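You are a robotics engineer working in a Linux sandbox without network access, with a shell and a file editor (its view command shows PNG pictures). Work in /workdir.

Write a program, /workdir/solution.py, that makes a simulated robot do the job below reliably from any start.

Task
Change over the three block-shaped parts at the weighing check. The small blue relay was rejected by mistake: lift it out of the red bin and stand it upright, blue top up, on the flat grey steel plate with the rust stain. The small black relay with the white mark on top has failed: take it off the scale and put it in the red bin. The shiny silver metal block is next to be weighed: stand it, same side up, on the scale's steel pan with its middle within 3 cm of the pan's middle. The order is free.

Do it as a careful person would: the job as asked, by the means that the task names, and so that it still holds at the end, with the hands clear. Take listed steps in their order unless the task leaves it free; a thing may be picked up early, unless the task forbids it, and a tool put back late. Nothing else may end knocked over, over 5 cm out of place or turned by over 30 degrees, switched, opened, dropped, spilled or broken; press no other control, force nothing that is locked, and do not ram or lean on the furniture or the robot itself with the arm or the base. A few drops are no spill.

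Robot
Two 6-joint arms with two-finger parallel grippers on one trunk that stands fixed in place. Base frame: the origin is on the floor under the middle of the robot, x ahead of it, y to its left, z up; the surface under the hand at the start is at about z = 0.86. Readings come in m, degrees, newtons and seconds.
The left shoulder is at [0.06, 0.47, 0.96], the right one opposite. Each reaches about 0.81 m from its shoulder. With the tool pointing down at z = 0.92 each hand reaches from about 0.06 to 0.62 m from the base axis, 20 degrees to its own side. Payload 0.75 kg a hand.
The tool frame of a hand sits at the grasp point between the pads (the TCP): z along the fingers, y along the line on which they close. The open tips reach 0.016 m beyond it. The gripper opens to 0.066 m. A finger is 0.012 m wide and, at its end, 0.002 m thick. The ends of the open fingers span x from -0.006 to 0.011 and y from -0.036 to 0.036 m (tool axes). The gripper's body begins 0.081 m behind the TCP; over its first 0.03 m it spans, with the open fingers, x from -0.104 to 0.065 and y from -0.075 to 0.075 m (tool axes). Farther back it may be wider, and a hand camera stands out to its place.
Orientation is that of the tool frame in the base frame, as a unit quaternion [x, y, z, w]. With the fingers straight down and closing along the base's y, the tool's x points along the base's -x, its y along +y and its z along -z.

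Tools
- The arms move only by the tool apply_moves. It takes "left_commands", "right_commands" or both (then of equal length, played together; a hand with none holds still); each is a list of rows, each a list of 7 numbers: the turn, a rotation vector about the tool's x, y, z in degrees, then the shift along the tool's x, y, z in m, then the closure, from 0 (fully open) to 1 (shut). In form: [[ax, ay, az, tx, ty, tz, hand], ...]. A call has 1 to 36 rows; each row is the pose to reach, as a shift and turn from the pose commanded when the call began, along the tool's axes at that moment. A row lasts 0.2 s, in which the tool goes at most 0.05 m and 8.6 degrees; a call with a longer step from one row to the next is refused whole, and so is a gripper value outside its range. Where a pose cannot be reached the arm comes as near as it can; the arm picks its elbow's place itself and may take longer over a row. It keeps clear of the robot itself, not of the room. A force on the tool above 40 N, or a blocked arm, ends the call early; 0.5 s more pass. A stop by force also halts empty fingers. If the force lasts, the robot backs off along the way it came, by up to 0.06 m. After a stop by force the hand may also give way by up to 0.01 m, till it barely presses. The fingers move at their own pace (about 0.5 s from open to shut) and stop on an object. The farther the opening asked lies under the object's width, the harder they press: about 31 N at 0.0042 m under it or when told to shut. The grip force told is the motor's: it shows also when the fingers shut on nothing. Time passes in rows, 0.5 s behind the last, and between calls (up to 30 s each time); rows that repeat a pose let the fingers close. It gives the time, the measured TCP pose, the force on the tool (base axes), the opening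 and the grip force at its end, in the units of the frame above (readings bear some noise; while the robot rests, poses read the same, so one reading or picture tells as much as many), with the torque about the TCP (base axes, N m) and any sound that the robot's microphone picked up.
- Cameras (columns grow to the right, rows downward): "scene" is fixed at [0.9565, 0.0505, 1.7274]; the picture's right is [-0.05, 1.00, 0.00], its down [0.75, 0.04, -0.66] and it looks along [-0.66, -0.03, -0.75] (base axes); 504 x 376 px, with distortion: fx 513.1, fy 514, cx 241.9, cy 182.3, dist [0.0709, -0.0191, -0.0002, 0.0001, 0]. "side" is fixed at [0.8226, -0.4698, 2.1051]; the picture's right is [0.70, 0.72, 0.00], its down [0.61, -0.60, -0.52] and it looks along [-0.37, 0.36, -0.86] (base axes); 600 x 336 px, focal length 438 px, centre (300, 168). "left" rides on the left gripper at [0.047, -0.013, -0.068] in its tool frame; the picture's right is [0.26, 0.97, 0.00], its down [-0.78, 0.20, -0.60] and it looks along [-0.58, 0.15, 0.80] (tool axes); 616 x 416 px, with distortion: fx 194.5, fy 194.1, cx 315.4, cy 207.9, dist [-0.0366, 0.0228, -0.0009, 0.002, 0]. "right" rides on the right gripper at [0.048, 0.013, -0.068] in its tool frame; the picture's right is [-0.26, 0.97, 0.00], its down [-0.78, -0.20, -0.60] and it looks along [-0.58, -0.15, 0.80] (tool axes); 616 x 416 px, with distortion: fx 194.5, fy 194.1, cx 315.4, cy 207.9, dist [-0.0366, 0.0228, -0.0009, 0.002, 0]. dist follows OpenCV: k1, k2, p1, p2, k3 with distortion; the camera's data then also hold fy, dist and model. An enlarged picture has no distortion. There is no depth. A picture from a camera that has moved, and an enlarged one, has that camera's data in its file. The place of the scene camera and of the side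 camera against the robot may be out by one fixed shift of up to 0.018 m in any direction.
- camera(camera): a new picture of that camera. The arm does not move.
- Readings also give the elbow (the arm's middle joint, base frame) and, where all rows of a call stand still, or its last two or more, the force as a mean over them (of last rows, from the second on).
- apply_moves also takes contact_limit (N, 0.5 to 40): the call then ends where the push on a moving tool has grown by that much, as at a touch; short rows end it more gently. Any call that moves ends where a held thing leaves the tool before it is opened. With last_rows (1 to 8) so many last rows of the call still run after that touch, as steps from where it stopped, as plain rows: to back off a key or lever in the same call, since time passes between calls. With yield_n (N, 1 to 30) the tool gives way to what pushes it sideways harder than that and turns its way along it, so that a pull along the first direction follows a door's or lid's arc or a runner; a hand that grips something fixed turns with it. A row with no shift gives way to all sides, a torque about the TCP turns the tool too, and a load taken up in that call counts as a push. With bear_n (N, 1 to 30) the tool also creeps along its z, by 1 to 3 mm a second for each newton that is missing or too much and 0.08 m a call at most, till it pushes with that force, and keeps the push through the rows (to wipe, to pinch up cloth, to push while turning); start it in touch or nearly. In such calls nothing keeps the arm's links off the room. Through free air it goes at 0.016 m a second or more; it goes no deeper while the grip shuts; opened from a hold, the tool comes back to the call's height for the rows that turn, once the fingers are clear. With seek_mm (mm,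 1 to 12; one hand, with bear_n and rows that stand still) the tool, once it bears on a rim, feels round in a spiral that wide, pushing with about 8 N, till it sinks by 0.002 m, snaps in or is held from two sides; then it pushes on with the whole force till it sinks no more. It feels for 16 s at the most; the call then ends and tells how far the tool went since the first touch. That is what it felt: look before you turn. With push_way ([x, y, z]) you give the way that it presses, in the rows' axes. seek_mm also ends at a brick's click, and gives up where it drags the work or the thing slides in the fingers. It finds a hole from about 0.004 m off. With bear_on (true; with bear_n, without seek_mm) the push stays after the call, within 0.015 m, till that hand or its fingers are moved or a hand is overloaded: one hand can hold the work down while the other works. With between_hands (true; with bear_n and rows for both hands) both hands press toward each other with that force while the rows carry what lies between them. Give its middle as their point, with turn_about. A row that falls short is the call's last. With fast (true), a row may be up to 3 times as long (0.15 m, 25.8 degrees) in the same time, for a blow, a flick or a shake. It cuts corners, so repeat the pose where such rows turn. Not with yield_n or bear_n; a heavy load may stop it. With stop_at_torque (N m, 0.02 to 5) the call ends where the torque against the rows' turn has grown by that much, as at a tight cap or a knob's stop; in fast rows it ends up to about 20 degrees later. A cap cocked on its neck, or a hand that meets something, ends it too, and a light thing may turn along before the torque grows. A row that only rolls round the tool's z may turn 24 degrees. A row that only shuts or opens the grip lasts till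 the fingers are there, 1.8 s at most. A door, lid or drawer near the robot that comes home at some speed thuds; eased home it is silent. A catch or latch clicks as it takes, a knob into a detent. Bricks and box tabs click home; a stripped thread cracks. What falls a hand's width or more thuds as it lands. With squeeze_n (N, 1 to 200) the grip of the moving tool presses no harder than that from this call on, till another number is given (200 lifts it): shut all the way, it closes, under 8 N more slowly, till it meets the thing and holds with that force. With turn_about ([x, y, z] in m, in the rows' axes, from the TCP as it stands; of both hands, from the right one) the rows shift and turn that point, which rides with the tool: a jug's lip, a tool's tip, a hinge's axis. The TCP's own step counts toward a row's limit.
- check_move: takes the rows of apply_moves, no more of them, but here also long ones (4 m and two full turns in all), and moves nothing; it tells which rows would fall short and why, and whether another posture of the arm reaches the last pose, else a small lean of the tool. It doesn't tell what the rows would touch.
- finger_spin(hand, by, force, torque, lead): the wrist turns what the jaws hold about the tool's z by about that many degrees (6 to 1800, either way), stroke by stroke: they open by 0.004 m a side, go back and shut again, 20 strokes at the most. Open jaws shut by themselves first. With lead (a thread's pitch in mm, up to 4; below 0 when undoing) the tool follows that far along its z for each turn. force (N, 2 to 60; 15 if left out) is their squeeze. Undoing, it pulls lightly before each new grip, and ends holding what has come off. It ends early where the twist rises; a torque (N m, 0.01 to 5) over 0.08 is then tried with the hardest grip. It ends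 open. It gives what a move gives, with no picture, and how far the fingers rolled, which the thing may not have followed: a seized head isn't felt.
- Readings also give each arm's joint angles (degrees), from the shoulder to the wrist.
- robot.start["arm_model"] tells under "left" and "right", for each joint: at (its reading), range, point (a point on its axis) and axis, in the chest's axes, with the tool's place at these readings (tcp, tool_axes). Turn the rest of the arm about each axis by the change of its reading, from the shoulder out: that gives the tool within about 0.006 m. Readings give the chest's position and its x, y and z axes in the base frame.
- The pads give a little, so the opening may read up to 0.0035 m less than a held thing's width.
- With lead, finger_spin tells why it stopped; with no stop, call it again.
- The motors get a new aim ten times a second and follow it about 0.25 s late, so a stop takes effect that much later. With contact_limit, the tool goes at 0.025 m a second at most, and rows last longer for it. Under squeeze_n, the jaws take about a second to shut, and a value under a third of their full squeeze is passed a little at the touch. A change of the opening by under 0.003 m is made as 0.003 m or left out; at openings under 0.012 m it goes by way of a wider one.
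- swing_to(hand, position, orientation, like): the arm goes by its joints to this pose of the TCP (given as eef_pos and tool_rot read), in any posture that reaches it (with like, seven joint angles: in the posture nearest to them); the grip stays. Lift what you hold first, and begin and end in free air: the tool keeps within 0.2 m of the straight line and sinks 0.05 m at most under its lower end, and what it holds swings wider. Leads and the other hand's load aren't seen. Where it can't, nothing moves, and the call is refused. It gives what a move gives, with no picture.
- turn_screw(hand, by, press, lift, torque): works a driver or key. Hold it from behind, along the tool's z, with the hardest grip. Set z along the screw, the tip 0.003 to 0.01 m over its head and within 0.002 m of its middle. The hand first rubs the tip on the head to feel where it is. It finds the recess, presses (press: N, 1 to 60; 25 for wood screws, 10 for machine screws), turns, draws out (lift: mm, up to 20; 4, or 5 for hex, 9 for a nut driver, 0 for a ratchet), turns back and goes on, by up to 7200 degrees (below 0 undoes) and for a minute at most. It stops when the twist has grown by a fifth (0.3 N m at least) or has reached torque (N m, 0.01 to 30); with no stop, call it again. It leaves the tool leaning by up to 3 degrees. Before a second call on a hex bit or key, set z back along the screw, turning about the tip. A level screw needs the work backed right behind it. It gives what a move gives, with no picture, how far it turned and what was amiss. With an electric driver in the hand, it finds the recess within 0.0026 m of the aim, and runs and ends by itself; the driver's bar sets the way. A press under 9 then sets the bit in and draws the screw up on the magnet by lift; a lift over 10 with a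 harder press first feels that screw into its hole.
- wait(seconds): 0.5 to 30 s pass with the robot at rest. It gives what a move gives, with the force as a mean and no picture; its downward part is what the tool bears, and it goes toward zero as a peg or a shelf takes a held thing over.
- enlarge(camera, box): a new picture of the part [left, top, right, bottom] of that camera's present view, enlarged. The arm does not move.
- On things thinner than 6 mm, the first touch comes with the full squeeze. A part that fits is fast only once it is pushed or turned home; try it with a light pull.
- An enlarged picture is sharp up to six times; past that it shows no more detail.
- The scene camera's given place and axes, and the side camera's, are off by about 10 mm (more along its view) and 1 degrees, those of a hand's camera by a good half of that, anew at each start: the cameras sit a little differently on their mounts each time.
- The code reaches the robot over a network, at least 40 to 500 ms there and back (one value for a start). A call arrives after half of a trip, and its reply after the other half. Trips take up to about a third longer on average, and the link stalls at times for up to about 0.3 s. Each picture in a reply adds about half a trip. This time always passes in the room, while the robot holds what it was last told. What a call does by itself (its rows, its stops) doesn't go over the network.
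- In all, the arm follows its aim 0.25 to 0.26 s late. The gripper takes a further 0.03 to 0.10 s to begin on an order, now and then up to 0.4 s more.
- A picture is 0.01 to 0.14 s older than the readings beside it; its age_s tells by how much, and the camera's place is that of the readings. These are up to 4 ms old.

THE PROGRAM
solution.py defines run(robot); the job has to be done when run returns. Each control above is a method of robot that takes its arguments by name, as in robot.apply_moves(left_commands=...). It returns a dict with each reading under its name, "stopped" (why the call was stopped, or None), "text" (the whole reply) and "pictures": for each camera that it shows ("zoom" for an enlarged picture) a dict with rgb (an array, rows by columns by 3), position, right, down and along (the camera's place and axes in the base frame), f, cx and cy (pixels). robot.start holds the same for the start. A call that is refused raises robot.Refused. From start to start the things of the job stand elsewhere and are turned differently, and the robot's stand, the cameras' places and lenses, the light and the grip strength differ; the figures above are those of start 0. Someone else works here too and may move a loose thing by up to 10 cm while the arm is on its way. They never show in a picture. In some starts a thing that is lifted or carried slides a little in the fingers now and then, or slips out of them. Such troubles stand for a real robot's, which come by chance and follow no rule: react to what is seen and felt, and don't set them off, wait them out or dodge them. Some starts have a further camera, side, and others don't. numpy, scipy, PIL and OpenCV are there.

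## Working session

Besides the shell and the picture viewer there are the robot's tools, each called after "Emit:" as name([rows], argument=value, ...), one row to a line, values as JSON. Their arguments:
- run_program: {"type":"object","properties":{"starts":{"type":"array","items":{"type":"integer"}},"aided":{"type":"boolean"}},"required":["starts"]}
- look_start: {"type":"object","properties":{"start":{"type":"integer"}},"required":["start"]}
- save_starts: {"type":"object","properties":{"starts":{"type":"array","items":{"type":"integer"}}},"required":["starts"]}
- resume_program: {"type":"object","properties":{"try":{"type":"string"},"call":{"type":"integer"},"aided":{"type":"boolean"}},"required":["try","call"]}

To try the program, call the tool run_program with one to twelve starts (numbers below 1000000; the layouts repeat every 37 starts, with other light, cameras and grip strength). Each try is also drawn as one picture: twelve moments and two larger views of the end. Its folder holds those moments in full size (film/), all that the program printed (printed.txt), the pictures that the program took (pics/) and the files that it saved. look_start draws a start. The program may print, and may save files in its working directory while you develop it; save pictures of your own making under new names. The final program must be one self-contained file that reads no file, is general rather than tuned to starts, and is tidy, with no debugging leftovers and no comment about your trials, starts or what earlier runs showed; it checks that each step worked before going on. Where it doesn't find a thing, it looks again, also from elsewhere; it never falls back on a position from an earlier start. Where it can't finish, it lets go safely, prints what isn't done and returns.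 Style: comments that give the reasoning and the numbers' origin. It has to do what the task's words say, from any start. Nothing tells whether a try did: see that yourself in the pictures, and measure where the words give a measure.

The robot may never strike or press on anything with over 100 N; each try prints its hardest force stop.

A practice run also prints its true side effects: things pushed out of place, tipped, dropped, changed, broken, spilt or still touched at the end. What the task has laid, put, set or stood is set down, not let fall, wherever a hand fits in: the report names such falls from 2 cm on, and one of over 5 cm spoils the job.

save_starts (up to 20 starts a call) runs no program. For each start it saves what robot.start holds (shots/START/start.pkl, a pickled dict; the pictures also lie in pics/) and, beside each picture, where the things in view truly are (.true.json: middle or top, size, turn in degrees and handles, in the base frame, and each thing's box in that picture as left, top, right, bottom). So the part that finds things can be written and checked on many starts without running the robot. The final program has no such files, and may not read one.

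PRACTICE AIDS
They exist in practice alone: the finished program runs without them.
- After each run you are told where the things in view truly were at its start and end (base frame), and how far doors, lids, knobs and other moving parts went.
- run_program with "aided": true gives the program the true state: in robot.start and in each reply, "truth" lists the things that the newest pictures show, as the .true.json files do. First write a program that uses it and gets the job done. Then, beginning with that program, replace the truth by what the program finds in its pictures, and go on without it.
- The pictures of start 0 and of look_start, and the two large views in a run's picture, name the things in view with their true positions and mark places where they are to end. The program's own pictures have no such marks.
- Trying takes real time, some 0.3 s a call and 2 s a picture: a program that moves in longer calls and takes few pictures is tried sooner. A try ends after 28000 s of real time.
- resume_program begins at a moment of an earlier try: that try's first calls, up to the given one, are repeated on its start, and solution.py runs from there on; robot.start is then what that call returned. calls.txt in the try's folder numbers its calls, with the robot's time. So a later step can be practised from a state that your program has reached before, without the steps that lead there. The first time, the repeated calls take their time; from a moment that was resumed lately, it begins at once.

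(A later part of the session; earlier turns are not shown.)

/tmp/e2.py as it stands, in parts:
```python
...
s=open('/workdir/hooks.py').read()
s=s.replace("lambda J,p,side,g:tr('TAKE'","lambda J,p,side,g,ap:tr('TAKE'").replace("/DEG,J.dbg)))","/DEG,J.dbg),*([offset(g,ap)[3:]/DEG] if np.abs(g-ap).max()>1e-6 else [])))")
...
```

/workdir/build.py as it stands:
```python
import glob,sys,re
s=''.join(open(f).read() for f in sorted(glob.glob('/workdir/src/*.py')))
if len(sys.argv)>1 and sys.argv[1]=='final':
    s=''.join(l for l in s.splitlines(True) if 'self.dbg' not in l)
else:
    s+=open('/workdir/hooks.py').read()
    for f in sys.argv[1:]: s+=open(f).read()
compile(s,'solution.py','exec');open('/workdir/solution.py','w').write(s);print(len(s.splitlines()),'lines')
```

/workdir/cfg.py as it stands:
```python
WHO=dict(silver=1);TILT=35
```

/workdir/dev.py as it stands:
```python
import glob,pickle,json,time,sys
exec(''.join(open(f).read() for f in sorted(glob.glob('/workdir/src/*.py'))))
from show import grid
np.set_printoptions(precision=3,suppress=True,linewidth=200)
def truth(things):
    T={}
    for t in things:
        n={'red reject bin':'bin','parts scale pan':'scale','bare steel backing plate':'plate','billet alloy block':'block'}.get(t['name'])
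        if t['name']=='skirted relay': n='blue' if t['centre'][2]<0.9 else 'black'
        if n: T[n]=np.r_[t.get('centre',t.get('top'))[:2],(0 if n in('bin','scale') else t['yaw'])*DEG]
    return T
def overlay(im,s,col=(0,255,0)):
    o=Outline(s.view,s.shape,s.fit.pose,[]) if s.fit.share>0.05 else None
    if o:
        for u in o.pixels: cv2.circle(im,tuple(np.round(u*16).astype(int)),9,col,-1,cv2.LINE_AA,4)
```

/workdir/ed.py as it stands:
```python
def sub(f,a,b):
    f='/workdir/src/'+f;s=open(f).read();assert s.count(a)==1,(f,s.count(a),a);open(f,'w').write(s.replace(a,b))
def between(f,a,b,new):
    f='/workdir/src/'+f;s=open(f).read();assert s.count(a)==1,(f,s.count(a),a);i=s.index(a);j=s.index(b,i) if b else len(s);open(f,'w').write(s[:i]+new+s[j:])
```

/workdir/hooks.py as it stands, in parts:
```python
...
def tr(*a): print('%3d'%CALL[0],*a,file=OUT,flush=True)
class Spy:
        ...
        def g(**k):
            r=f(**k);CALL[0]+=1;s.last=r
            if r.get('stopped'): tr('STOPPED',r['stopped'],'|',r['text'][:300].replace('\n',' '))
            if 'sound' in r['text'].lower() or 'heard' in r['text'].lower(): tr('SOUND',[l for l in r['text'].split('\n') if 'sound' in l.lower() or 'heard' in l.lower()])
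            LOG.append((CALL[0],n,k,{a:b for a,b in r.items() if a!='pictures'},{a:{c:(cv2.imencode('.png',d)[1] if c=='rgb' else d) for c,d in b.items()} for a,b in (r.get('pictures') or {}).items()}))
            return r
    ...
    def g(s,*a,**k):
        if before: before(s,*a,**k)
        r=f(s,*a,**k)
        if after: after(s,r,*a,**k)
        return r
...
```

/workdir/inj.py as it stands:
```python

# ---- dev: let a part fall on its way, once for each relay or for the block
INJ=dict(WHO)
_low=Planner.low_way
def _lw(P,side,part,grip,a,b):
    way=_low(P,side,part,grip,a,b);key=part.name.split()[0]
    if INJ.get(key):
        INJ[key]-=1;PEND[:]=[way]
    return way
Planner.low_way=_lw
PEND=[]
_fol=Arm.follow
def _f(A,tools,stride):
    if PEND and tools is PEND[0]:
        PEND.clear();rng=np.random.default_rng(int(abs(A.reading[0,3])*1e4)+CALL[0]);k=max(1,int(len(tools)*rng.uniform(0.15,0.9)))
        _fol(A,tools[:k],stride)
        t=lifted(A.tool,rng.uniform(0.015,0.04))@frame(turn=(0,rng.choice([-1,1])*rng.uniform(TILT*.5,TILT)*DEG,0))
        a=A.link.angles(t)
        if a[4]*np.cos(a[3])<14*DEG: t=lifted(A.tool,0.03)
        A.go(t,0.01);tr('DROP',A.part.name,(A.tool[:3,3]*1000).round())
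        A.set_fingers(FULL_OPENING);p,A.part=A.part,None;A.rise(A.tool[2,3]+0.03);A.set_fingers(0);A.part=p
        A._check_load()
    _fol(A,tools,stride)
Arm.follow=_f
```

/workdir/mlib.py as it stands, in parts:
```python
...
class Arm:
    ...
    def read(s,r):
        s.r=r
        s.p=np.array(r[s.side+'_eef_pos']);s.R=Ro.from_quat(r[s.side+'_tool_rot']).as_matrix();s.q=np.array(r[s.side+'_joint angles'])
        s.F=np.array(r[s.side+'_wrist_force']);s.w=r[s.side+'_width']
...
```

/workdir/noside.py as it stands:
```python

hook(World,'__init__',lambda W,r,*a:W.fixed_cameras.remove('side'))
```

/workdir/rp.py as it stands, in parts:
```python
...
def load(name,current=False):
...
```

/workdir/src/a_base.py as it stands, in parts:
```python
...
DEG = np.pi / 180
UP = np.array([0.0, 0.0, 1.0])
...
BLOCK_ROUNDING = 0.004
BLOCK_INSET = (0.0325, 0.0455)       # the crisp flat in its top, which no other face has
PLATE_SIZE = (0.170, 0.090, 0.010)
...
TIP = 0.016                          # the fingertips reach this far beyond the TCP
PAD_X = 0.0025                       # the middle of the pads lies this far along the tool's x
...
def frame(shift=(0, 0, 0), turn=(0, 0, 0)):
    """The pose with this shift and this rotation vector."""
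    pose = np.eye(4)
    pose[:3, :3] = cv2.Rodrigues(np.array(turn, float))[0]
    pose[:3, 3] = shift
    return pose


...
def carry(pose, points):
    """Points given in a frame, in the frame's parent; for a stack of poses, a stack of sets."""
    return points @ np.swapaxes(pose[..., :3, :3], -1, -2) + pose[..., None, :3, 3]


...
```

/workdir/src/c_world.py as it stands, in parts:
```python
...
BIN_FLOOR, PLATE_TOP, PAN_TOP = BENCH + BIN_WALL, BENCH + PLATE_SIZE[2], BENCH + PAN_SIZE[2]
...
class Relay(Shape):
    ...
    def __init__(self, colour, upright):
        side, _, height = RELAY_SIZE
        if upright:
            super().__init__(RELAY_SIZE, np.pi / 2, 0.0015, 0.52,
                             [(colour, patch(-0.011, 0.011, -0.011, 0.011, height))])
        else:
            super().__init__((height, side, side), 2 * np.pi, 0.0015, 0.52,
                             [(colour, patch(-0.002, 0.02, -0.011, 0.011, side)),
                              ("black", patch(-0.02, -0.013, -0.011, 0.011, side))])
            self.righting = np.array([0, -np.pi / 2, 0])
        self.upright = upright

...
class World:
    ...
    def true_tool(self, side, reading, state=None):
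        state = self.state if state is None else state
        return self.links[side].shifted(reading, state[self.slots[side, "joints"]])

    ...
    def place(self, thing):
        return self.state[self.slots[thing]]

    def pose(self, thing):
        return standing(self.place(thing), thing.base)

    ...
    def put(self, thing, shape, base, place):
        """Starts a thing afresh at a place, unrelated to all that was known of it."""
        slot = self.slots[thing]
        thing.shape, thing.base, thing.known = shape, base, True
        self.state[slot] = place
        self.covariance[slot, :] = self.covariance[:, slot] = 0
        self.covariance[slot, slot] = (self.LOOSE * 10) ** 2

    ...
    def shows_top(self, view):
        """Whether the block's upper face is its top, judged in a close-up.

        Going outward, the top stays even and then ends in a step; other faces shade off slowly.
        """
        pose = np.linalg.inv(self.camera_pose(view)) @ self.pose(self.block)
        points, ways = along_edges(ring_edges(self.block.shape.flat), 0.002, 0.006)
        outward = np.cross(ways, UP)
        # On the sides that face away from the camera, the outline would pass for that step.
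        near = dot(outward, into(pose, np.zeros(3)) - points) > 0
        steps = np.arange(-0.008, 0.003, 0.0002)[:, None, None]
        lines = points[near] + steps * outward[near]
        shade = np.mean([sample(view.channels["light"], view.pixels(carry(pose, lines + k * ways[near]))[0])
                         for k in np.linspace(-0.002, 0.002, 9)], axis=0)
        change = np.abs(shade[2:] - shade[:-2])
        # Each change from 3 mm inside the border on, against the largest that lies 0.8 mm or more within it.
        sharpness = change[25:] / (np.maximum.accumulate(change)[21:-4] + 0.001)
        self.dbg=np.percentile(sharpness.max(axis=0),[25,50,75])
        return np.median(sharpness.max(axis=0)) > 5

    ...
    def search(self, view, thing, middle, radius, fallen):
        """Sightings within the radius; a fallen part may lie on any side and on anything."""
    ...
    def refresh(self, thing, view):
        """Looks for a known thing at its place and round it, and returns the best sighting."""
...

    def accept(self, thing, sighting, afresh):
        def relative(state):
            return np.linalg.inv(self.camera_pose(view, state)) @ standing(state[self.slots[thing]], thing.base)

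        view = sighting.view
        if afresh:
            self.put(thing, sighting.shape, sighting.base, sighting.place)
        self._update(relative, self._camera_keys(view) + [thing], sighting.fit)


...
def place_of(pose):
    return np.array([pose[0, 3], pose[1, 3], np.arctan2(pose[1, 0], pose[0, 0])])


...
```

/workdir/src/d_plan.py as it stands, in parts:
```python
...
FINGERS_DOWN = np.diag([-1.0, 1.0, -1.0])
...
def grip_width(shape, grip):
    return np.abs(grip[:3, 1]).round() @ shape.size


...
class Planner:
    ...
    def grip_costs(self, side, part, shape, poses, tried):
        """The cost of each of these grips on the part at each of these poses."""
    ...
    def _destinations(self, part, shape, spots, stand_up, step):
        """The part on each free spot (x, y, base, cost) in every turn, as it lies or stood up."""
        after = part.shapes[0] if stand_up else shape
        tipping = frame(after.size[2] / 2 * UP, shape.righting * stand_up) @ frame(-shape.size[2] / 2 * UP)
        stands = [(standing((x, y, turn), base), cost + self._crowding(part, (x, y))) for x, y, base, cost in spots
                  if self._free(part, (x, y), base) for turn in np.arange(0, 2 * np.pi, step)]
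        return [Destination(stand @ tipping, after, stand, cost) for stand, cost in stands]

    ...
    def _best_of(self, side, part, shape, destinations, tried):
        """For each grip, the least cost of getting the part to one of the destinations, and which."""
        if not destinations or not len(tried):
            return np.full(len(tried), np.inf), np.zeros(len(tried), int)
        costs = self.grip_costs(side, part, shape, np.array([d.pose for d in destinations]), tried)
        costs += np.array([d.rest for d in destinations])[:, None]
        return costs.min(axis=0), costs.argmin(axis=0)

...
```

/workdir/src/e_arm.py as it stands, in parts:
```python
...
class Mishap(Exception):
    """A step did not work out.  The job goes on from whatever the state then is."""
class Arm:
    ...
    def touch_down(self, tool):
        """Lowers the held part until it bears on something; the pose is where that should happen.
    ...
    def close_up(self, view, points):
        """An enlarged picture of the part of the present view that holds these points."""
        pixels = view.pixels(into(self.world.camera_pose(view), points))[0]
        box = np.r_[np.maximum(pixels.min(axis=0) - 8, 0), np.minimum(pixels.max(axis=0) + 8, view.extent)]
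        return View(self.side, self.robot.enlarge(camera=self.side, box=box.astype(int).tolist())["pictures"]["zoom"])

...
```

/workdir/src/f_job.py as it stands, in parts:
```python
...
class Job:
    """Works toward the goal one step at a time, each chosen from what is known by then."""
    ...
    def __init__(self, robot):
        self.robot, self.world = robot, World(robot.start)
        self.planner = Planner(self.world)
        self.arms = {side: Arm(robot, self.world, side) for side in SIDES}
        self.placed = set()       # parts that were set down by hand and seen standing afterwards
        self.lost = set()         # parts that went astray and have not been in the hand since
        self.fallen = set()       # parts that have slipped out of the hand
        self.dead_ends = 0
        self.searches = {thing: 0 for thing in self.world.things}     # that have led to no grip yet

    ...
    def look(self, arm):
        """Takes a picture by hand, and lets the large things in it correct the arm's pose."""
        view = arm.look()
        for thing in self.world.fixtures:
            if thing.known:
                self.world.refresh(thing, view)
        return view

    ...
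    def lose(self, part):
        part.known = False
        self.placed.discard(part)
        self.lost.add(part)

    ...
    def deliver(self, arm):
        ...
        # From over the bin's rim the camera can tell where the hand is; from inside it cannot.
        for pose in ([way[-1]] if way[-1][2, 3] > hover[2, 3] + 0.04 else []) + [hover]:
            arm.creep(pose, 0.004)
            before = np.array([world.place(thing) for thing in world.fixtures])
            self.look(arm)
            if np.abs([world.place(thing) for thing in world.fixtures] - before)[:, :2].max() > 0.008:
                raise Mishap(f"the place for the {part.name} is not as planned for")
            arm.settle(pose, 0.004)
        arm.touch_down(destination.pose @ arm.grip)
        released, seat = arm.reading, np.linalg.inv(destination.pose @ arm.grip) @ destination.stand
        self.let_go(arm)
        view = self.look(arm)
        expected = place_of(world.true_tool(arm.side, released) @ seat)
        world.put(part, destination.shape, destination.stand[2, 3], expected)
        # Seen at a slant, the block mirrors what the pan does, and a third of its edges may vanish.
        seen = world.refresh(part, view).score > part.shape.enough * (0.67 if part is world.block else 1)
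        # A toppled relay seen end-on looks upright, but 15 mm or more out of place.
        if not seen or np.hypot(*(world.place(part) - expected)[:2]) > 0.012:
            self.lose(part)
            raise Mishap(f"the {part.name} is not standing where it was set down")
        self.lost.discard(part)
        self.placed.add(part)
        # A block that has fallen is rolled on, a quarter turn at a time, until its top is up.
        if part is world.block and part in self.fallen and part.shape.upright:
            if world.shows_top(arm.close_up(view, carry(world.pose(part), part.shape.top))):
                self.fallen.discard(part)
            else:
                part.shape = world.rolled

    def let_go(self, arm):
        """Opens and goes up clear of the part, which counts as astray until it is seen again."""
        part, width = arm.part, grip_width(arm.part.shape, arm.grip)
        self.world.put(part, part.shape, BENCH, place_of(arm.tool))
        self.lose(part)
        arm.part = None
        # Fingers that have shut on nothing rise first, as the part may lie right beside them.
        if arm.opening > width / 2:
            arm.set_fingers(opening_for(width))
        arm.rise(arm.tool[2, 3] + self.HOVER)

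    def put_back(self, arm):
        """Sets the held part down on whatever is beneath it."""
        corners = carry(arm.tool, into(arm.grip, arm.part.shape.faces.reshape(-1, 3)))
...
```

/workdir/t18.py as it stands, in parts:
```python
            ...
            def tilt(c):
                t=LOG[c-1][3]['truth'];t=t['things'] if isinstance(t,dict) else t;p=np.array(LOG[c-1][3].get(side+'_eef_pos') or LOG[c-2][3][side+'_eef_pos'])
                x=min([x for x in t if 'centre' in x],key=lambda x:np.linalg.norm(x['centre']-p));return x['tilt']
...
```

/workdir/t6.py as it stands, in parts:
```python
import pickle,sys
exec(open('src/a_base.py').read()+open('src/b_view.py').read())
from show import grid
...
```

View /workdir/v/a.png

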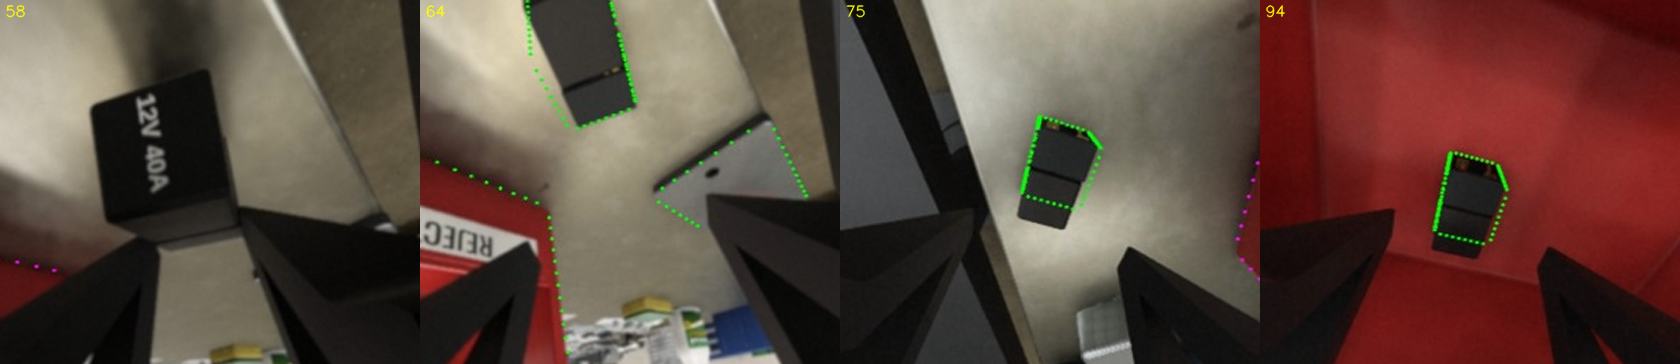

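```bash
cd /workdir; cat rp.py; cat t16.py | head -30
```

```text
import sys,pickle,glob,cv2,os,numpy as np
# replays a logged run through the run's own program (or the current one); extra code may hook in
def load(name,current=False):
    run=os.path.abspath(glob.glob(f'/workdir/runs/{name}*')[0]);S,LOG,OV=pickle.load(open(run+'/log.pkl','rb'))
    os.makedirs('/tmp/rp%d'%os.getpid(),exist_ok=True);os.chdir('/tmp/rp%d'%os.getpid())
    G={};exec(open('/workdir/solution.py' if current else run+'/solution.py').read(),G)
    class End(BaseException): pass
    class Fake:
        start=S;i=0;stop=10**9
        class Refused(Exception): pass
        def __getattr__(s,n):
            def g(**k):
                if s.i>=min(len(LOG),s.stop): raise End
                c,m,kk,r,p=LOG[s.i];s.i+=1;assert m==n,(c,m,n)
                return dict(r,pictures={a:{c:(cv2.imdecode(d,1) if c=='rgb' else d) for c,d in b.items()} for a,b in p.items()})
            return g
    return G,Fake(),End,LOG
from dev import *
D=[]
for f in sorted(glob.glob('ds/*.pkl')):
    d=pickle.load(open(f,'rb'));D+=d if len(d)<30 else d[:8]+d[8::5]
def view_of(d):
    v=View(d['side'],dict(d['pic'],rgb=cv2.imdecode(d['pic']['rgb'],1)));v.masked=np.unpackbits(d['masked'])[:v.masked.size].reshape(v.masked.shape).astype(np.float32);return v
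class B2(Block):
    def __init__(s,size=(0.042,0.054,0.046),r=0.004,rb=0.002,inset=(0.0325,0.0455),light=False,sp=0.002):
        Block.__init__(s,size,np.pi,(0,0,0));s.r=r;s.light=light;s.sp=sp;x,y=size[0]/2-r,size[1]/2-r
        s.core2=prism(ring(-x,x,-y,y,rb),ring(-x,x,-y,y,size[2]-r));s.inset=centred_ring(*inset,size[2])
    def outline(s,eye):
        b,i=silhouette(*s.core2,eye,0.003,0.001)
        return [('any',*rim(s.inset,eye,s.sp,0.003)),('any',b-s.r*i,i)]+Block.outline(s,eye)[:1]*s.light
def evaluate(model,tilt=0,show=False,kinds=('far','near','hand')):
    rng=np.random.default_rng(1);R={'far':[],'near':[],'hand':[]}
    for d in D:
        t=d['truth']
        if abs(t['tilt']-tilt)>2.5: continue
        P=standing((*t['centre'][:2],t['yaw']*DEG),t['centre'][2]-model.size[2]/2)
        if tilt: P=standing((*t['centre'][:2],d['after'][2]),t['centre'][2]-model.size[2]/2) if 'after' in d else None
        if P is None: continue
        true=np.linalg.inv(d['cam'])@P;kind='hand' if d['kind']=='hand' else 'near' if np.linalg.norm(true[:3,3])<0.125 else 'far'
        if kind not in kinds: continue
        v=view_of(d)
        if kind=='hand':
            g=d['grip'];fr=np.array([0.005,0.001,0.008,1.5*DEG,8*DEG,1.5*DEG])
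            sl=np.array([offset(np.eye(4),g@frame(s[:3],s[3:])@np.linalg.inv(g)) for s in 1e-4*np.diag(fr)]).T/1e-4
            st=d['tool']@np.linalg.inv(g);f=Fit(v,model,st,sl@sl.T,[])
        else:
            e=rng.normal(size=3)*(0.003,0.003,3*DEG);st=true@frame((e[0],e[1],0),e[2]*UP)
```

```bash
cd /workdir; export OMP_NUM_THREADS=1; ls runs/019_start75; cat > t22.py <<'E'
import sys,glob,time;from rp import *
# after each release: score of the expected attitude against the best other one
for run in sorted(sum([glob.glob(f'/workdir/runs/{a}*') for a in sys.argv[2:]],[]))[int(sys.argv[1])::2]:
    G,F,End,LOG=load(os.path.basename(run));out=[];flag=[0]
    G['hook'](G['Job'],'let_go',lambda J,r,arm:flag.__setitem__(0,1))
    def after(W,s,th,view):
        if flag[0] and th in W.parts:
            flag[0]=0;t0=time.time()
            r=[x for x in W.search(view,th,W.place(th),0.03,True) if abs(x.shape.size[2]-th.shape.size[2])>0.005]
            out.append('%s%.2f/%.2f'%(th.name[:3],s.score,max([x.score for x in r],default=0)))
    G['hook'](G['World'],'refresh',after)
    try: G['run'](F)
    except (End,AssertionError) as e: out.append(repr(e))
    print(os.path.basename(run).replace('start',''),*out,flush=True)
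E
python3 t22.py 0 018 019 021 2>&1 | grep -v "trying\|Not done" > /tmp/o0 & python3 t22.py 1 018 019 021 2>&1 | grep -v "trying\|Not done" > /tmp/o1; wait; cat /tmp/o0 /tmp/o1 | cut -c1-150
```

```text
calls.txt
film
film.png
log.pkl
pics
printed.txt
solution.py
trace.txt
018_74 blu0.88/0.00 bla0.85/0.68 bla0.88/0.00 sil0.62/0.50
018_78 blu0.86/0.00 bla0.91/0.58 bla0.90/0.00 sil0.83/0.53
018_82 blu0.84/0.00 bla0.81/0.52 bla0.88/0.00 sil0.77/0.51
019_75 blu0.83/0.00 bla0.84/0.73 bla0.89/0.00 sil0.70/0.49
019_85 blu0.85/0.00 bla0.90/0.56 bla0.85/0.00 sil0.37/0.00 sil0.74/0.57
019_88 blu0.88/0.00 bla0.91/0.56 bla0.87/0.00 sil0.47/0.00
019_92 blu0.86/0.00 bla0.90/0.58 bla0.87/0.00 sil0.53/0.43 sil0.82/0.54
021_111 blu0.85/0.00 bla0.71/0.90 bla0.71/0.85 bla0.87/0.71 bla0.86/0.68
021_115 blu0.88/0.00 bla0.84/0.65 bla0.88/0.00 sil0.72/0.55 sil0.77/0.56
018_76 blu0.85/0.00 sil0.74/0.49 bla0.91/0.54 bla0.89/0.00
018_80 blu0.87/0.00 sil0.81/0.54 bla0.90/0.58 bla0.91/0.00
018_84 blu0.85/0.00 bla0.90/0.53 bla0.89/0.00 sil0.71/0.48
019_77 blu0.86/0.00 sil0.66/0.50 bla0.93/0.00 bla0.91/0.00
019_87 blu0.85/0.00 bla0.76/0.00 bla0.84/0.00 sil0.76/0.53
019_90 blu0.83/0.00 sil0.68/0.44 sil0.79/0.53 bla0.87/0.00 bla0.85/0.00
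019_93 blu0.81/0.00 bla0.92/0.60 bla0.89/0.00 sil0.78/0.54
021_113 blu0.91/0.00 bla0.87/0.71 bla0.89/0.70 bla0.74/0.00 bla0.89/0.00 sil0.69/0.49
021_121 blu0.90/0.00 bla0.87/0.67 bla0.91/0.00 sil0.67/0.58 sil0.67/0.62 sil0.53/0.00 sil0.78/0.66
```

```bash
cd /workdir; export OMP_NUM_THREADS=1; python3 - <<'E'
import pickle,numpy as np,glob
S,LOG,OV=pickle.load(open(f'runs/021_start121/log.pkl','rb'))
t=LOG[140][3]['truth'];t=t['things'] if isinstance(t,dict) else t
print([x for x in t if 'billet' in x['name']])
for run in sorted(glob.glob('runs/0[012]*')):
    try: S,LOG,OV=pickle.load(open(run+'/log.pkl','rb'));LOG[0][3]['text']
    except Exception: continue
    for i,l in enumerate(LOG):
        if l[3].get('stopped') and 'left the tool' in l[3]['stopped']:
            s='left' if 'left_commands' in l[2] else 'right';o=[]
            for j in (i-1,i,i+4,i+12):
                t=LOG[min(j,len(LOG)-1)][3].get('truth') or [];t=t['things'] if isinstance(t,dict) else t
                o+=[(np.round(np.array(x['centre'])*1000).astype(int).tolist(),x['yaw'],x['tilt']) for x in t if 'billet' in x['name']]
            print(run[5:],l[0],np.round(np.array(l[3][s+'_eef_pos'])*1000),*o)
E
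```

```text
[{'name': 'billet alloy block', 'centre': [0.41, 0.018, 0.887], 'size': [0.043, 0.054, 0.046], 'yaw': -90.0, 'tilt': 90, 'foot_top_z': [0.86, 0.914]}]
010_start43 131 [346. -30. 977.] ([303, 22, 971], 47.0, 2) ([334, 109, 883], -42.0, 180) ([334, 109, 883], -42.0, 180) ([334, 109, 883], -42.0, 180)
017_start40 524 [323.   9. 951.] ([316, 1, 897], 120.0, 1) ([304, 51, 881], -157.0, 90) ([304, 51, 881], -157.0, 90) ([304, 51, 881], -157.0, 90)
017_start40 552 [304.  56. 928.] ([304, 53, 906], -171.0, 90) ([304, 54, 881], -157.0, 90) ([304, 54, 881], -157.0, 90) ([304, 54, 881], -157.0, 90)
017_start40 934 [324. -12. 977.] ([316, -19, 935], -179.0, 89) ([330, -70, 881], -150.0, 90) ([330, -70, 881], -150.0, 90) ([330, -70, 881], -150.0, 90)
017_start40 935 [324. -11. 983.] ([330, -70, 881], -150.0, 90) ([330, -70, 881], -150.0, 90) ([330, -70, 881], -150.0, 90) ([330, -70, 881], -150.0, 90)
```

```bash
cd /workdir; export OMP_NUM_THREADS=1; cat > /tmp/e9.py <<'E'
import sys;sys.path.insert(0,'/workdir')
from ed import *
sub('a_base.py','# the crisp flat in its top, which no other face has','# a crisp flat in its top and its underside; the sides have none')
sub('c_world.py','''            super().__init__((height, side, side), 2 * np.pi, 0.0015, 0.52,
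''','''            period = np.pi if colour == "black" else 2 * np.pi      # black ends look alike
            super().__init__((height, side, side), period, 0.0015, 0.52,
''')
sub('c_world.py','''        """Whether the block's upper face is its top, judged in a close-up.

        Going outward, the top stays even and then ends in a step; other faces shade off slowly.
''','''        """Whether the block's upper face looks like its top, judged in a close-up.

        Going outward, the top stays even and then ends in a step; the sides shade off slowly.
''')
sub('c_world.py','''    def accept(self, thing, sighting, afresh):
''','''    def has_toppled(self, part, sighting):
        """Whether the part, lying some other way, explains the picture clearly better."""
        rivals = self.search(sighting.view, part, self.place(part), 0.03, fallen=True)
        return any(abs(rival.shape.size[2] - part.shape.size[2]) > 0.005 and rival.score > sighting.score + 0.08
                   for rival in rivals)

    def accept(self, thing, sighting, afresh):
''')
between('f_job.py','''        arm.touch_down(destination.pose @ arm.grip)
''','''    def let_go''','''        arm.touch_down(destination.pose @ arm.grip)
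        released, seat = arm.reading, np.linalg.inv(destination.pose @ arm.grip) @ destination.stand
        self.let_go(arm)
        view = self.look(arm)
        world.put(part, destination.shape, destination.stand[2, 3],
                  place_of(world.true_tool(arm.side, released) @ seat))
        self.inspect(arm, view, part)

    def inspect(self, arm, view, part):
        """Sees that the part just set down stands where and how it should."""
        world, expected = self.world, self.world.place(part).copy()
        sighting = world.refresh(part, view)
        # A part that slides in the fingers may also swing round in them, and then topples.
        if world.has_toppled(part, sighting):
            self.fallen.add(part)
            self.lose(part)
            raise Mishap(f"the {part.name} has toppled")
        # Seen at a slant, the block mirrors what the pan does, and a third of its edges may vanish.
        seen = sighting.score > part.shape.enough * (0.67 if part is world.block else 1)
        if not seen or np.hypot(*(world.place(part) - expected)[:2]) > 0.012:
            self.lose(part)
            raise Mishap(f"the {part.name} is not standing where it was set down")
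        self.lost.discard(part)
        self.placed.add(part)
        # A block that has fallen is rolled on, a quarter turn at a time, until it shows a top.
        if part is world.block and part in self.fallen and part.shape.upright:
            if world.shows_top(arm.close_up(view, carry(world.pose(part), part.shape.top))):
                self.fallen.discard(part)
                print("The silver block has fallen once. Its top and underside look alike, "
                      "so it may now be upside down.")
            else:
                part.shape = world.rolled

''')
sub('f_job.py','# parts that have slipped out of the hand','# parts that have slipped out of the hand or toppled')
E
python3 /tmp/e9.py; echo 'WHO=dict(blue=1,black=1);TILT=25' > cfg.py; python3 build.py cfg.py inj.py noside.py
```

```text
1782 lines
```

Emit:
run_program(starts=[114,116,118,123], aided=true)

```text
start 114: the program ran to its end; ended at 365 s after 218 calls; force stops 0; side effects: relay was dropped, not set down; skirted relay was let fall 8 cm into its place; picture: runs/022_start114/film.png
truly, at the start (base frame, m): skirted relay middle [0.45, 0.05, 0.887], turned -90.0 degrees; bare steel backing plate middle [0.302, 0.173, 0.865], turned 86.0 degrees; skirted relay middle [0.373, -0.246, 0.933], turned -49.0 degrees; red reject bin middle [0.49, 0.05, 0.922], turned -90.0 degrees; billet alloy block middle [0.33, -0.029, 0.883], turned -164.0 degrees; parts scale pan top [0.445, -0.26, 0.91], turned 180.0 degrees; wire brush middle [0.3, 0.55, 0.88], turned -90.0 degrees; degreaser spray bottle trigger middle [0.535, 0.657, 1.085], turned to -0.0 degrees (shut 0.0, open 20.0); scale power key middle [0.265, -0.32, 0.894], slid to -0.0 (shut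 0.0, open 0.002); degreaser spray bottle middle [0.535, 0.62, 0.995], turned -90.0 degrees; parts scale middle [0.41, -0.26, 0.885], turned 180.0 degrees; scale tare key middle [0.265, -0.37, 0.894], slid to -0.0 (shut 0.0, open 0.002); sponge middle [0.535, 0.46, 0.876]
truly, at the end (base frame, m): skirted relay middle [0.3, 0.174, 0.893], turned -105.0 degrees; bare steel backing plate middle [0.302, 0.173, 0.865], turned 86.0 degrees; skirted relay middle [0.426, -0.048, 0.874], turned -55.0 degrees; red reject bin middle [0.49, 0.05, 0.922], turned -90.0 degrees; billet alloy block middle [0.445, -0.259, 0.933], turned 166.0 degrees; parts scale pan top [0.445, -0.26, 0.91], turned 180.0 degrees; parts scale middle [0.41, -0.26, 0.885], turned 180.0 degrees; scale power key middle [0.265, -0.32, 0.894], slid to -0.0 (shut 0.0, open 0.002); scale tare key middle [0.265, -0.37, 0.894], slid to -0.0 (shut 0.0, open 0.002); wire brush middle [0.3, 0.55, 0.88], turned -90.0 degrees; sponge middle [0.535, 0.46, 0.876]
truly, parts that move: degreaser spray bottle trigger turns from 0 (shut) to 20 (open) degrees: -0 at the start, -0 to -0 on the way, -0 at the end; scale power key slides from 0 (shut) to 2 (open) mm: -0 at the start, -0 to -0 on the way, -0 at the end; scale tare key slides from 0 (shut) to 2 (open) mm: -0 at the start, -0 to -0 on the way, -0 at the end
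the blue relay has slipped out; trying again
the black relay has slipped out; trying again
the black relay is not where it was; trying again
the black relay is not where it was; trying again
the black relay is not where it was; trying again
the black relay is not where it was; trying again
the black relay is not where it was; trying again
Not done: the black relay is not in its place.

start 116: the program ran to its end; ended at 280 s after 184 calls; force stops 0; side effects: relay tipped; relay was dropped, not set down; picture: runs/022_start116/film.png
truly, at the start (base frame, m): skirted relay middle [0.45, 0.2, 0.887], turned -90.0 degrees; bare steel backing plate middle [0.286, 0.332, 0.865], turned 79.0 degrees; skirted relay middle [0.349, -0.219, 0.933], turned 136.0 degrees; red reject bin middle [0.49, 0.2, 0.922], turned -90.0 degrees; billet alloy block middle [0.286, 0.152, 0.883], turned -118.0 degrees; parts scale pan top [0.445, -0.11, 0.91], turned -180.0 degrees; scale tare key middle [0.265, -0.22, 0.894], slid to -0.0 (shut 0.0, open 0.002); scale power key middle [0.265, -0.17, 0.894], slid to -0.0 (shut 0.0, open 0.002)
truly, at the end (base frame, m): skirted relay middle [0.418, 0.177, 0.878], turned 90.0 degrees; bare steel backing plate middle [0.286, 0.332, 0.865], turned 79.0 degrees; skirted relay middle [0.494, 0.204, 0.887], turned -89.0 degrees; red reject bin middle [0.49, 0.2, 0.922], turned -90.0 degrees; billet alloy block middle [0.445, -0.112, 0.933], turned -162.0 degrees; parts scale pan top [0.445, -0.11, 0.91], turned -180.0 degrees; scale power key middle [0.265, -0.17, 0.894], slid to -0.0 (shut 0.0, open 0.002); scale tare key middle [0.265, -0.22, 0.894], slid to -0.0 (shut 0.0, open 0.002); parts scale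 middle [0.41, -0.11, 0.885], turned -180.0 degrees; intake tube middle [0.716, -0.231, 0.911], turned -90.0 degrees
truly, parts that move: scale tare key slides from 0 (shut) to 2 (open) mm: -0 at the start, -0 to -0 on the way, -0 at the end; scale power key slides from 0 (shut) to 2 (open) mm: -0 at the start, -0 to -0 on the way, -0 at the end
the blue relay has slipped out; trying again
the silver block is not as planned for; trying again
the black relay has slipped out; trying again
Not done: the blue relay is not in its place.

start 118: the program ran to its end; ended at 355 s after 212 calls; force stops 0; side effects: relay tipped; relay was dropped, not set down; picture: runs/022_start118/film.png
truly, at the start (base frame, m): skirted relay middle [0.45, 0.15, 0.887], turned -90.0 degrees; bare steel backing plate middle [0.284, 0.314, 0.865], turned 6.0 degrees; skirted relay middle [0.326, -0.169, 0.933], turned -133.0 degrees; red reject bin middle [0.49, 0.15, 0.922], turned -90.0 degrees; billet alloy block middle [0.31, 0.112, 0.883], turned -18.0 degrees; parts scale pan top [0.445, -0.16, 0.91], turned -180.0 degrees; scale tare key middle [0.265, -0.27, 0.894], slid to -0.0 (shut 0.0, open 0.002); scale power key middle [0.265, -0.22, 0.894], slid to -0.0 (shut 0.0, open 0.002); parts scale middle [0.41, -0.16, 0.885], turned -180.0 degrees
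truly, at the end (base frame, m): skirted relay middle [0.521, 0.263, 0.883], turned 167.0 degrees; bare steel backing plate middle [0.284, 0.314, 0.865], turned 6.0 degrees; skirted relay middle [0.46, 0.137, 0.878], turned 89.0 degrees; red reject bin middle [0.49, 0.15, 0.922], turned -90.0 degrees; billet alloy block middle [0.447, -0.161, 0.933], turned -59.0 degrees; parts scale pan top [0.445, -0.16, 0.91], turned -180.0 degrees; scale power key middle [0.265, -0.22, 0.894], slid to -0.0 (shut 0.0, open 0.002); parts scale middle [0.41, -0.16, 0.885], turned -180.0 degrees; scale tare key middle [0.265, -0.27, 0.894], slid to -0.0 (shut 0.0, open 0.002); intake tube middle [0.716, -0.281, 0.911], turned -90.0 degrees
truly, parts that move: scale tare key slides from 0 (shut) to 2 (open) mm: -0 at the start, -0 to -0 on the way, -0 at the end; scale power key slides from 0 (shut) to 2 (open) mm: -0 at the start, -0 to -0 on the way, -0 at the end; degreaser spray bottle trigger turns from 0 (shut) to 20 (open) degrees: -0 at the start, -0 to -0 on the way, -0 at the end
the blue relay has slipped out; trying again
the black relay has slipped out; trying again
the silver block has slipped out; trying again
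The silver block has fallen once. Its top and underside look alike, so it may now be upside down.
Not done: the blue relay is not in its place.

start 123: the program ran to its end; ended at 657 s after 445 calls; force stops 0; side effects: billet block tipped; relay on the floor; billet block was dropped, not set down; billet alloy block was let fall 7 cm into its place; picture: runs/022_start123/film.png
truly, at the start (base frame, m): skirted relay middle [0.5, 0.2, 0.887], turned -90.0 degrees; bare steel backing plate middle [0.343, 0.414, 0.865], turned -24.0 degrees; skirted relay middle [0.368, -0.035, 0.933], turned -81.0 degrees; red reject bin middle [0.54, 0.2, 0.922], turned -90.0 degrees; billet alloy block middle [0.377, 0.274, 0.883], turned 164.0 degrees; parts scale pan top [0.495, -0.11, 0.91], turned -180.0 degrees; scale tare key middle [0.315, -0.22, 0.894], slid to -0.0 (shut 0.0, open 0.002); scale power key middle [0.315, -0.17, 0.894], slid to -0.0 (shut 0.0, open 0.002)
truly, at the end (base frame, m): skirted relay middle [0.345, 0.413, 0.893], turned -90.0 degrees; bare steel backing plate middle [0.343, 0.414, 0.865], turned -24.0 degrees; skirted relay middle [0.234, 0.558, 0.014], turned 126.0 degrees; red reject bin middle [0.54, 0.2, 0.922], turned -90.0 degrees; billet alloy block middle [0.373, 0.285, 0.881], turned -118.0 degrees; parts scale pan top [0.495, -0.11, 0.91], turned -180.0 degrees; scale power key middle [0.315, -0.17, 0.894], slid to -0.0 (shut 0.0, open 0.002); scale tare key middle [0.315, -0.22, 0.894], slid to -0.0 (shut 0.0, open 0.002); parts scale middle [0.46, -0.11, 0.885], turned -180.0 degrees
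truly, parts that move: scale tare key slides from 0 (shut) to 2 (open) mm: -0 at the start, -0 to -0 on the way, -0 at the end; scale power key slides from 0 (shut) to 2 (open) mm: -0 at the start, -0 to -0 on the way, -0 at the end
the blue relay has slipped out; trying again
the black relay is not as planned for; trying again
the black relay has slipped out; trying again
the silver block has slipped out; trying again
the silver block is not as planned for; trying again
the silver block is not as planned for; trying again
the silver block is not where it was; trying again
the silver block is not as planned for; trying again
the fingers missed the silver block; trying again
the silver block is not as planned for; trying again
the silver block is not as planned for; trying again
the silver block is not as planned for; trying again
the silver block is not as planned for; trying again
the silver block is not as planned for; trying again
the silver block is not as planned for; trying again
the silver block is not as planned for; trying again
the silver block is not as planned for; trying again
the silver block is not as planned for; trying again
the silver block is not as planned for; trying again
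the fingers missed the silver block; trying again
the silver block is not as planned for; trying again
the silver block is not as planned for; trying again
the silver block is not as planned for; trying again
the silver block is not as planned for; trying again
the silver block is not as planned for; trying again
the silver block is not as planned for; trying again
the silver block is not as planned for; trying again
the silver block is not as planned for; trying again
the fingers missed the silver block; trying again
the silver block is not as planned for; trying again
the fingers missed the silver block; trying again
Not done: the black relay is not in its place.
Not done: the silver block is not in its place.
```

```bash
cd /workdir; export OMP_NUM_THREADS=1; cat > slip.py <<'E'
import pickle,numpy as np,glob,sys
from scipy.spatial.transform import Rotation as R
for run in sorted(sum([glob.glob(f'runs/{a}*') for a in sys.argv[1:]],[])):
    S,LOG,OV=pickle.load(open(run+'/log.pkl','rb'));T=open(run+'/trace.txt').read().split('\n')
    for m in [l for l in T if 'MISHAP' in l and 'slipped' in l]:
        c=int(m.split()[0])
        if any('DROP' in l and c-5<=int(l.split()[0])<=c for l in T if l): continue
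        tk=[l for l in T if ' TAKE ' in l and int(l.split()[0])<c][-1];g=[int(l.split()[0]) for l in T if 'fingers 0' in l and int(l.split()[0])<c][-1]
        print(run[5:],tk[:100]);s='left' if ' left ' in tk else 'right'
        for l in LOG[g-1:c+1]:
            r=l[3];t=r.get('truth') or [];t=t['things'] if isinstance(t,dict) else t
            if s+'_eef_pos' not in r: continue
            print('  ',l[0],r['time_s'],np.round(np.array(r[s+'_eef_pos'])*1000),r[s+'_width'],r[s+'_grasp_force'],[(np.round(np.array(x['centre'])*1000).astype(int).tolist(),x['yaw'],x['tilt']) for x in t if ('billet' if 'block' in m else 'relay') in x['name']],(r['stopped'] or '')[:18])
E
python3 slip.py 022_start118 022_start123 010_start43 017_start40
```

```text
010_start43 109 TAKE silver block right (248,93,64) z860 w54 tilt-20 h28 yaw64 cost4.7
   126 210.2 [250.  94. 884.] 0.054 32.8 [([249, 89, 883], 65.0, 0)] 
   127 211.7 [250.  90. 902.] 0.054 32.8 [([248, 85, 901], 65.0, 3)] 
   128 213.2 [251.  96. 958.] 0.054 32.9 [([249, 91, 957], 65.0, 1)] 
   129 214.2 [251.  96. 966.] 0.054 32.5 [([249, 91, 966], 65.0, 1)] 
   130 216.3 [307.  27. 972.] 0.054 33.1 [([303, 22, 971], 47.0, 2)] 
   131 218.6 [346. -30. 977.] 0.0 25.8 [([334, 109, 883], -42.0, 180)] stopped in row 5 (
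   132 220.1 [ 345.  -31. 1002.] 0.0 26.1 [([334, 109, 883], -42.0, 180)] 
017_start40 509 TAKE silver block right (320,3,-60) z860 LYING w44 tilt-20 h27 yaw30 cost[103.7]
   522 700.7 [321.   8. 888.] 0.0409 32.7 [([317, 4, 883], 120.0, 0)] 
   523 702.4 [320.   5. 903.] 0.0409 32.6 [([316, 1, 897], 120.0, 1)] 
   524 704.5 [323.   9. 951.] 0.0 25.4 [([304, 51, 881], -157.0, 90)] stopped in row 3 (
   525 706.0 [ 322.    8. 1007.] 0.0 25.8 [([304, 51, 881], -157.0, 90)] 
017_start40 534 TAKE silver block right (306,50,-68) z860 w43 tilt-20 h28 yaw22 cost[1.1]
   549 742.4 [303.  54. 889.] 0.0456 32.4 [([304, 53, 881], -158.0, 90)] 
   550 744.0 [301.  51. 899.] 0.0456 33.2 [([302, 49, 890], -138.0, 91)] 
   551 744.9 [302.  54. 922.] 0.0465 1.3 [([304, 53, 906], -171.0, 90)] 
   552 745.9 [304.  56. 928.] 0.0 23.0 [([304, 54, 881], -157.0, 90)] stopped in row 1 (
   553 747.2 [304.  55. 974.] 0.0 22.8 [([304, 54, 881], -157.0, 90)] 
017_start40 912 TAKE silver block left (320,-20,-57) z860 LYING w54 tilt-50 h28 yaw-57 cost[12.4]
   931 1251.3 [332. -14. 890.] 0.0542 33.3 [([320, -20, 881], -140.0, 90)] 
   932 1253.0 [328.  -9. 904.] 0.0542 32.6 [([318, -17, 897], 154.0, 88)] 
   933 1254.4 [324. -11. 940.] 0.0542 33.1 [([316, -19, 935], -179.0, 89)] 
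   934 1256.7 [324. -12. 977.] 0.0 25.9 [([330, -70, 881], -150.0, 90)] stopped in row 3 (
   935 1257.8 [324. -11. 983.] 0.0 26.3 [([330, -70, 881], -150.0, 90)] stopped in row 1 (
022_start118  87 TAKE silver block right (308,114,-17) z860 w42 tilt-40 h29 yaw73 cost[inf, 103.5, 7.1]
   101 184.6 [306. 109. 883.] 0.0408 33.0 [([308, 112, 883], -17.0, 0)] 
   102 186.2 [305. 107. 897.] 0.0408 33.1 [([306, 111, 898], -17.0, 1)] 
   103 188.1 [309. 109. 952.] 0.0 25.4 [([312, 123, 883], -34.0, 0)] stopped in row 3 (
   104 189.6 [ 310.  108. 1012.] 0.0 25.4 [([312, 123, 883], -34.0, 0)] 
022_start123 123 TAKE silver block left (380,271,-18) z860 w54 tilt-30 h28 yaw-18 cost[9.6]
   136 235.7 [381. 270. 886.] 0.0541 33.0 [([377, 274, 883], 164.0, 0)] 
   137 237.3 [381. 272. 912.] 0.0541 33.7 [([377, 275, 909], 164.0, 1)] 
   138 238.6 [381. 270. 945.] 0.0541 33.3 [([377, 274, 942], 164.0, 0)] 
   139 240.4 [383. 271. 980.] 0.0 25.5 [([377, 294, 881], -120.0, 90)] stopped in row 3 (
   140 241.8 [ 385.  270. 1029.] 0.0 25.8 [([377, 294, 881], -120.0, 90)] 
```

```bash
cd /workdir; export OMP_NUM_THREADS=1; cat > slides.py <<'E'
import pickle,numpy as np,glob,sys,re
for run in sorted(glob.glob('runs/009*')+glob.glob('runs/010*')+glob.glob('runs/01[5-9]*')+glob.glob('runs/02*')):
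    try: S,LOG,OV=pickle.load(open(run+'/log.pkl','rb'));T=open(run+'/trace.txt').read().split('\n')
    except Exception: continue
    out=[];F=0;n=0
    for l in T:
        if ' TAKE ' in l: tk=l
        m=re.match(r' *(\d+) +fingers 0 -> ([\d.]+) ([\d.]+)',l)
        if m and float(m[2])>20:
            c=int(m[1]);F=float(m[3]);s='left' if ' left ' in tk else 'right';nm='billet' if 'block' in tk else 'relay';z=[];n+=1;lo=99
            for L in LOG[c-1:]:
                r=L[3]
                if s+'_eef_pos' not in r: continue
                if r[s+'_width']>float(m[2])/1000+0.005 or 'bear_n' in L[2]: break
                if r[s+'_width']<0.01: z.append(99);break
                t=r.get('truth') or [];t=t['things'] if isinstance(t,dict) else t
                x=[x for x in t if nm in x['name'] and np.linalg.norm(np.array(x['centre'])-r[s+'_eef_pos'])<0.05]
                if x: z.append((r[s+'_eef_pos'][2]-x[0]['centre'][2])*1000)
            if len(z)>1 and z[-1]-z[0]>5: out.append('%s%s:%s'%(tk.split()[2][:3],re.search(r'tilt(-?\d+)',tk)[1],'OUT' if z[-1]==99 else '%.0f'%(z[-1]-z[0])))
    print(run[5:].replace('start',''),'F%.0f'%F,'n%d'%n,*out,end=' | ')
E
python3 slides.py
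```

```text
009_11 F30 n5 | 009_12 F32 n5 | 009_19 F33 n4 bla0:8 | 009_3 F33 n4 bla5:7 | 010_38 F33 n4 | 010_39 F22 n4 sil-20:9 | 010_41 F33 n4 | 010_42 F31 n5 | 010_43 F33 n5 bla5:5 sil-20:OUT | 010_44 F29 n5 sil-40:6 | 010_45 F32 n4 bla0:8 sil-20:12 | 010_52 F24 n5 | 015_41 F33 n4 | 015_42 F32 n6 | 015_44 F29 n4 | 015_50 F33 n4 bla-30:8 | 016_0 F30 n2 | 016_1 F33 n5 | 016_15 F22 n7 | 016_2 F32 n8 | 017_40 F33 n33 blu5:14 sil-10:20 sil-20:19 sil-20:OUT sil-20:OUT sil-20:19 sil-10:21 sil-50:OUT sil-10:18 | 017_46 F33 n27 bla0:7 sil0:24 sil0:21 | 017_47 F20 n12 | 017_48 F33 n34 | 018_74 F20 n4 | 018_76 F31 n4 bla-10:9 | 018_78 F34 n4 bla-10:8 sil-40:10 | 018_80 F33 n4 | 018_82 F33 n4 | 018_84 F21 n4 | 019_75 F32 n4 blu5:6 | 019_77 F22 n4 | 019_85 F25 n5 | 019_87 F33 n4 bla-30:8 | 019_88 F28 n4 sil-50:6 | 019_90 F32 n5 | 019_92 F21 n5 | 019_93 F27 n4 | 020_111 F27 n33 sil0:22 sil0:19 sil0:24 | 020_113 F34 n34 sil20:10 | 020_115 F23 n4 | 020_120 F25 n5 blu5:11 | 021_111 F27 n5 bla-30:22 | 021_113 F33 n6 | 021_115 F23 n5 | 021_121 F33 n7 | 022_114 F25 n4 | 022_116 F21 n6 bla0:7 | 022_118 F33 n6 sil-40:OUT | 022_123 F33 n8 sil-30:OUT | 
```

```bash
cd /workdir; export OMP_NUM_THREADS=1; cat > inj4.py <<'E'

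# ---- dev: carry the block to and fro on the pan with two kinds of hold
def _hold(shape,quarter,tilt,deep):
    axes=frame(turn=quarter*np.pi/2*UP)[:3,:3]@FINGERS_DOWN@frame(turn=(0,tilt,0))[:3,:3];g=np.eye(4);g[:3,:3]=axes
    low=TIP*np.cos(tilt)+0.005*abs(np.sin(tilt))
    if deep: g[:3,3]=(low+0.006)*UP-PAD_X*axes[:,0]-0.008*axes[:,2]*(1,1,0)
    else: g[:3,3]=max(shape.size[2]/2+0.004,low+0.007)*UP-PAD_X*axes[:,0]
    return g
_work=Job.work
def _w(J):
    _work(J);W=J.world;P=J.planner;B=W.block;n=[0];J.STEPS=150;W.shows_top=lambda v:True
    def done(p): return p is not B or n[0]>=44
    def pick(p):
        c=[_hold(p.shape,q,t*DEG,n[0]%2) for q in range(4) for t in(-30,30)];k=P.grip_costs('right',p,p.shape,W.pose(p)[None],np.array(c))[0]+[3*(grip_width(p.shape,g)>0.05) for g in c]
        i=k.argmin();tr('HOLD',['old','deep'][n[0]%2]);n[0]+=1
        return k[i],'right',c[i],c[i]
    def release(side,p,g,t):
        x,y,_=W.place(W.scale);ds=P._destinations(p,p.shape,[(x-0.03,y+(0.05 if t[1,3]<y else -0.05),PAN_TOP,0)],False,15*DEG)
        return ds[P._best_of(side,p,p.shape,ds,g[None])[1][0]]
    J.done=done;P.pick=pick;P.release=release;J.confirm=lambda:True;_work(J)
Job.work=_w
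E
python3 build.py inj4.py
```

```text
1776 lines
```

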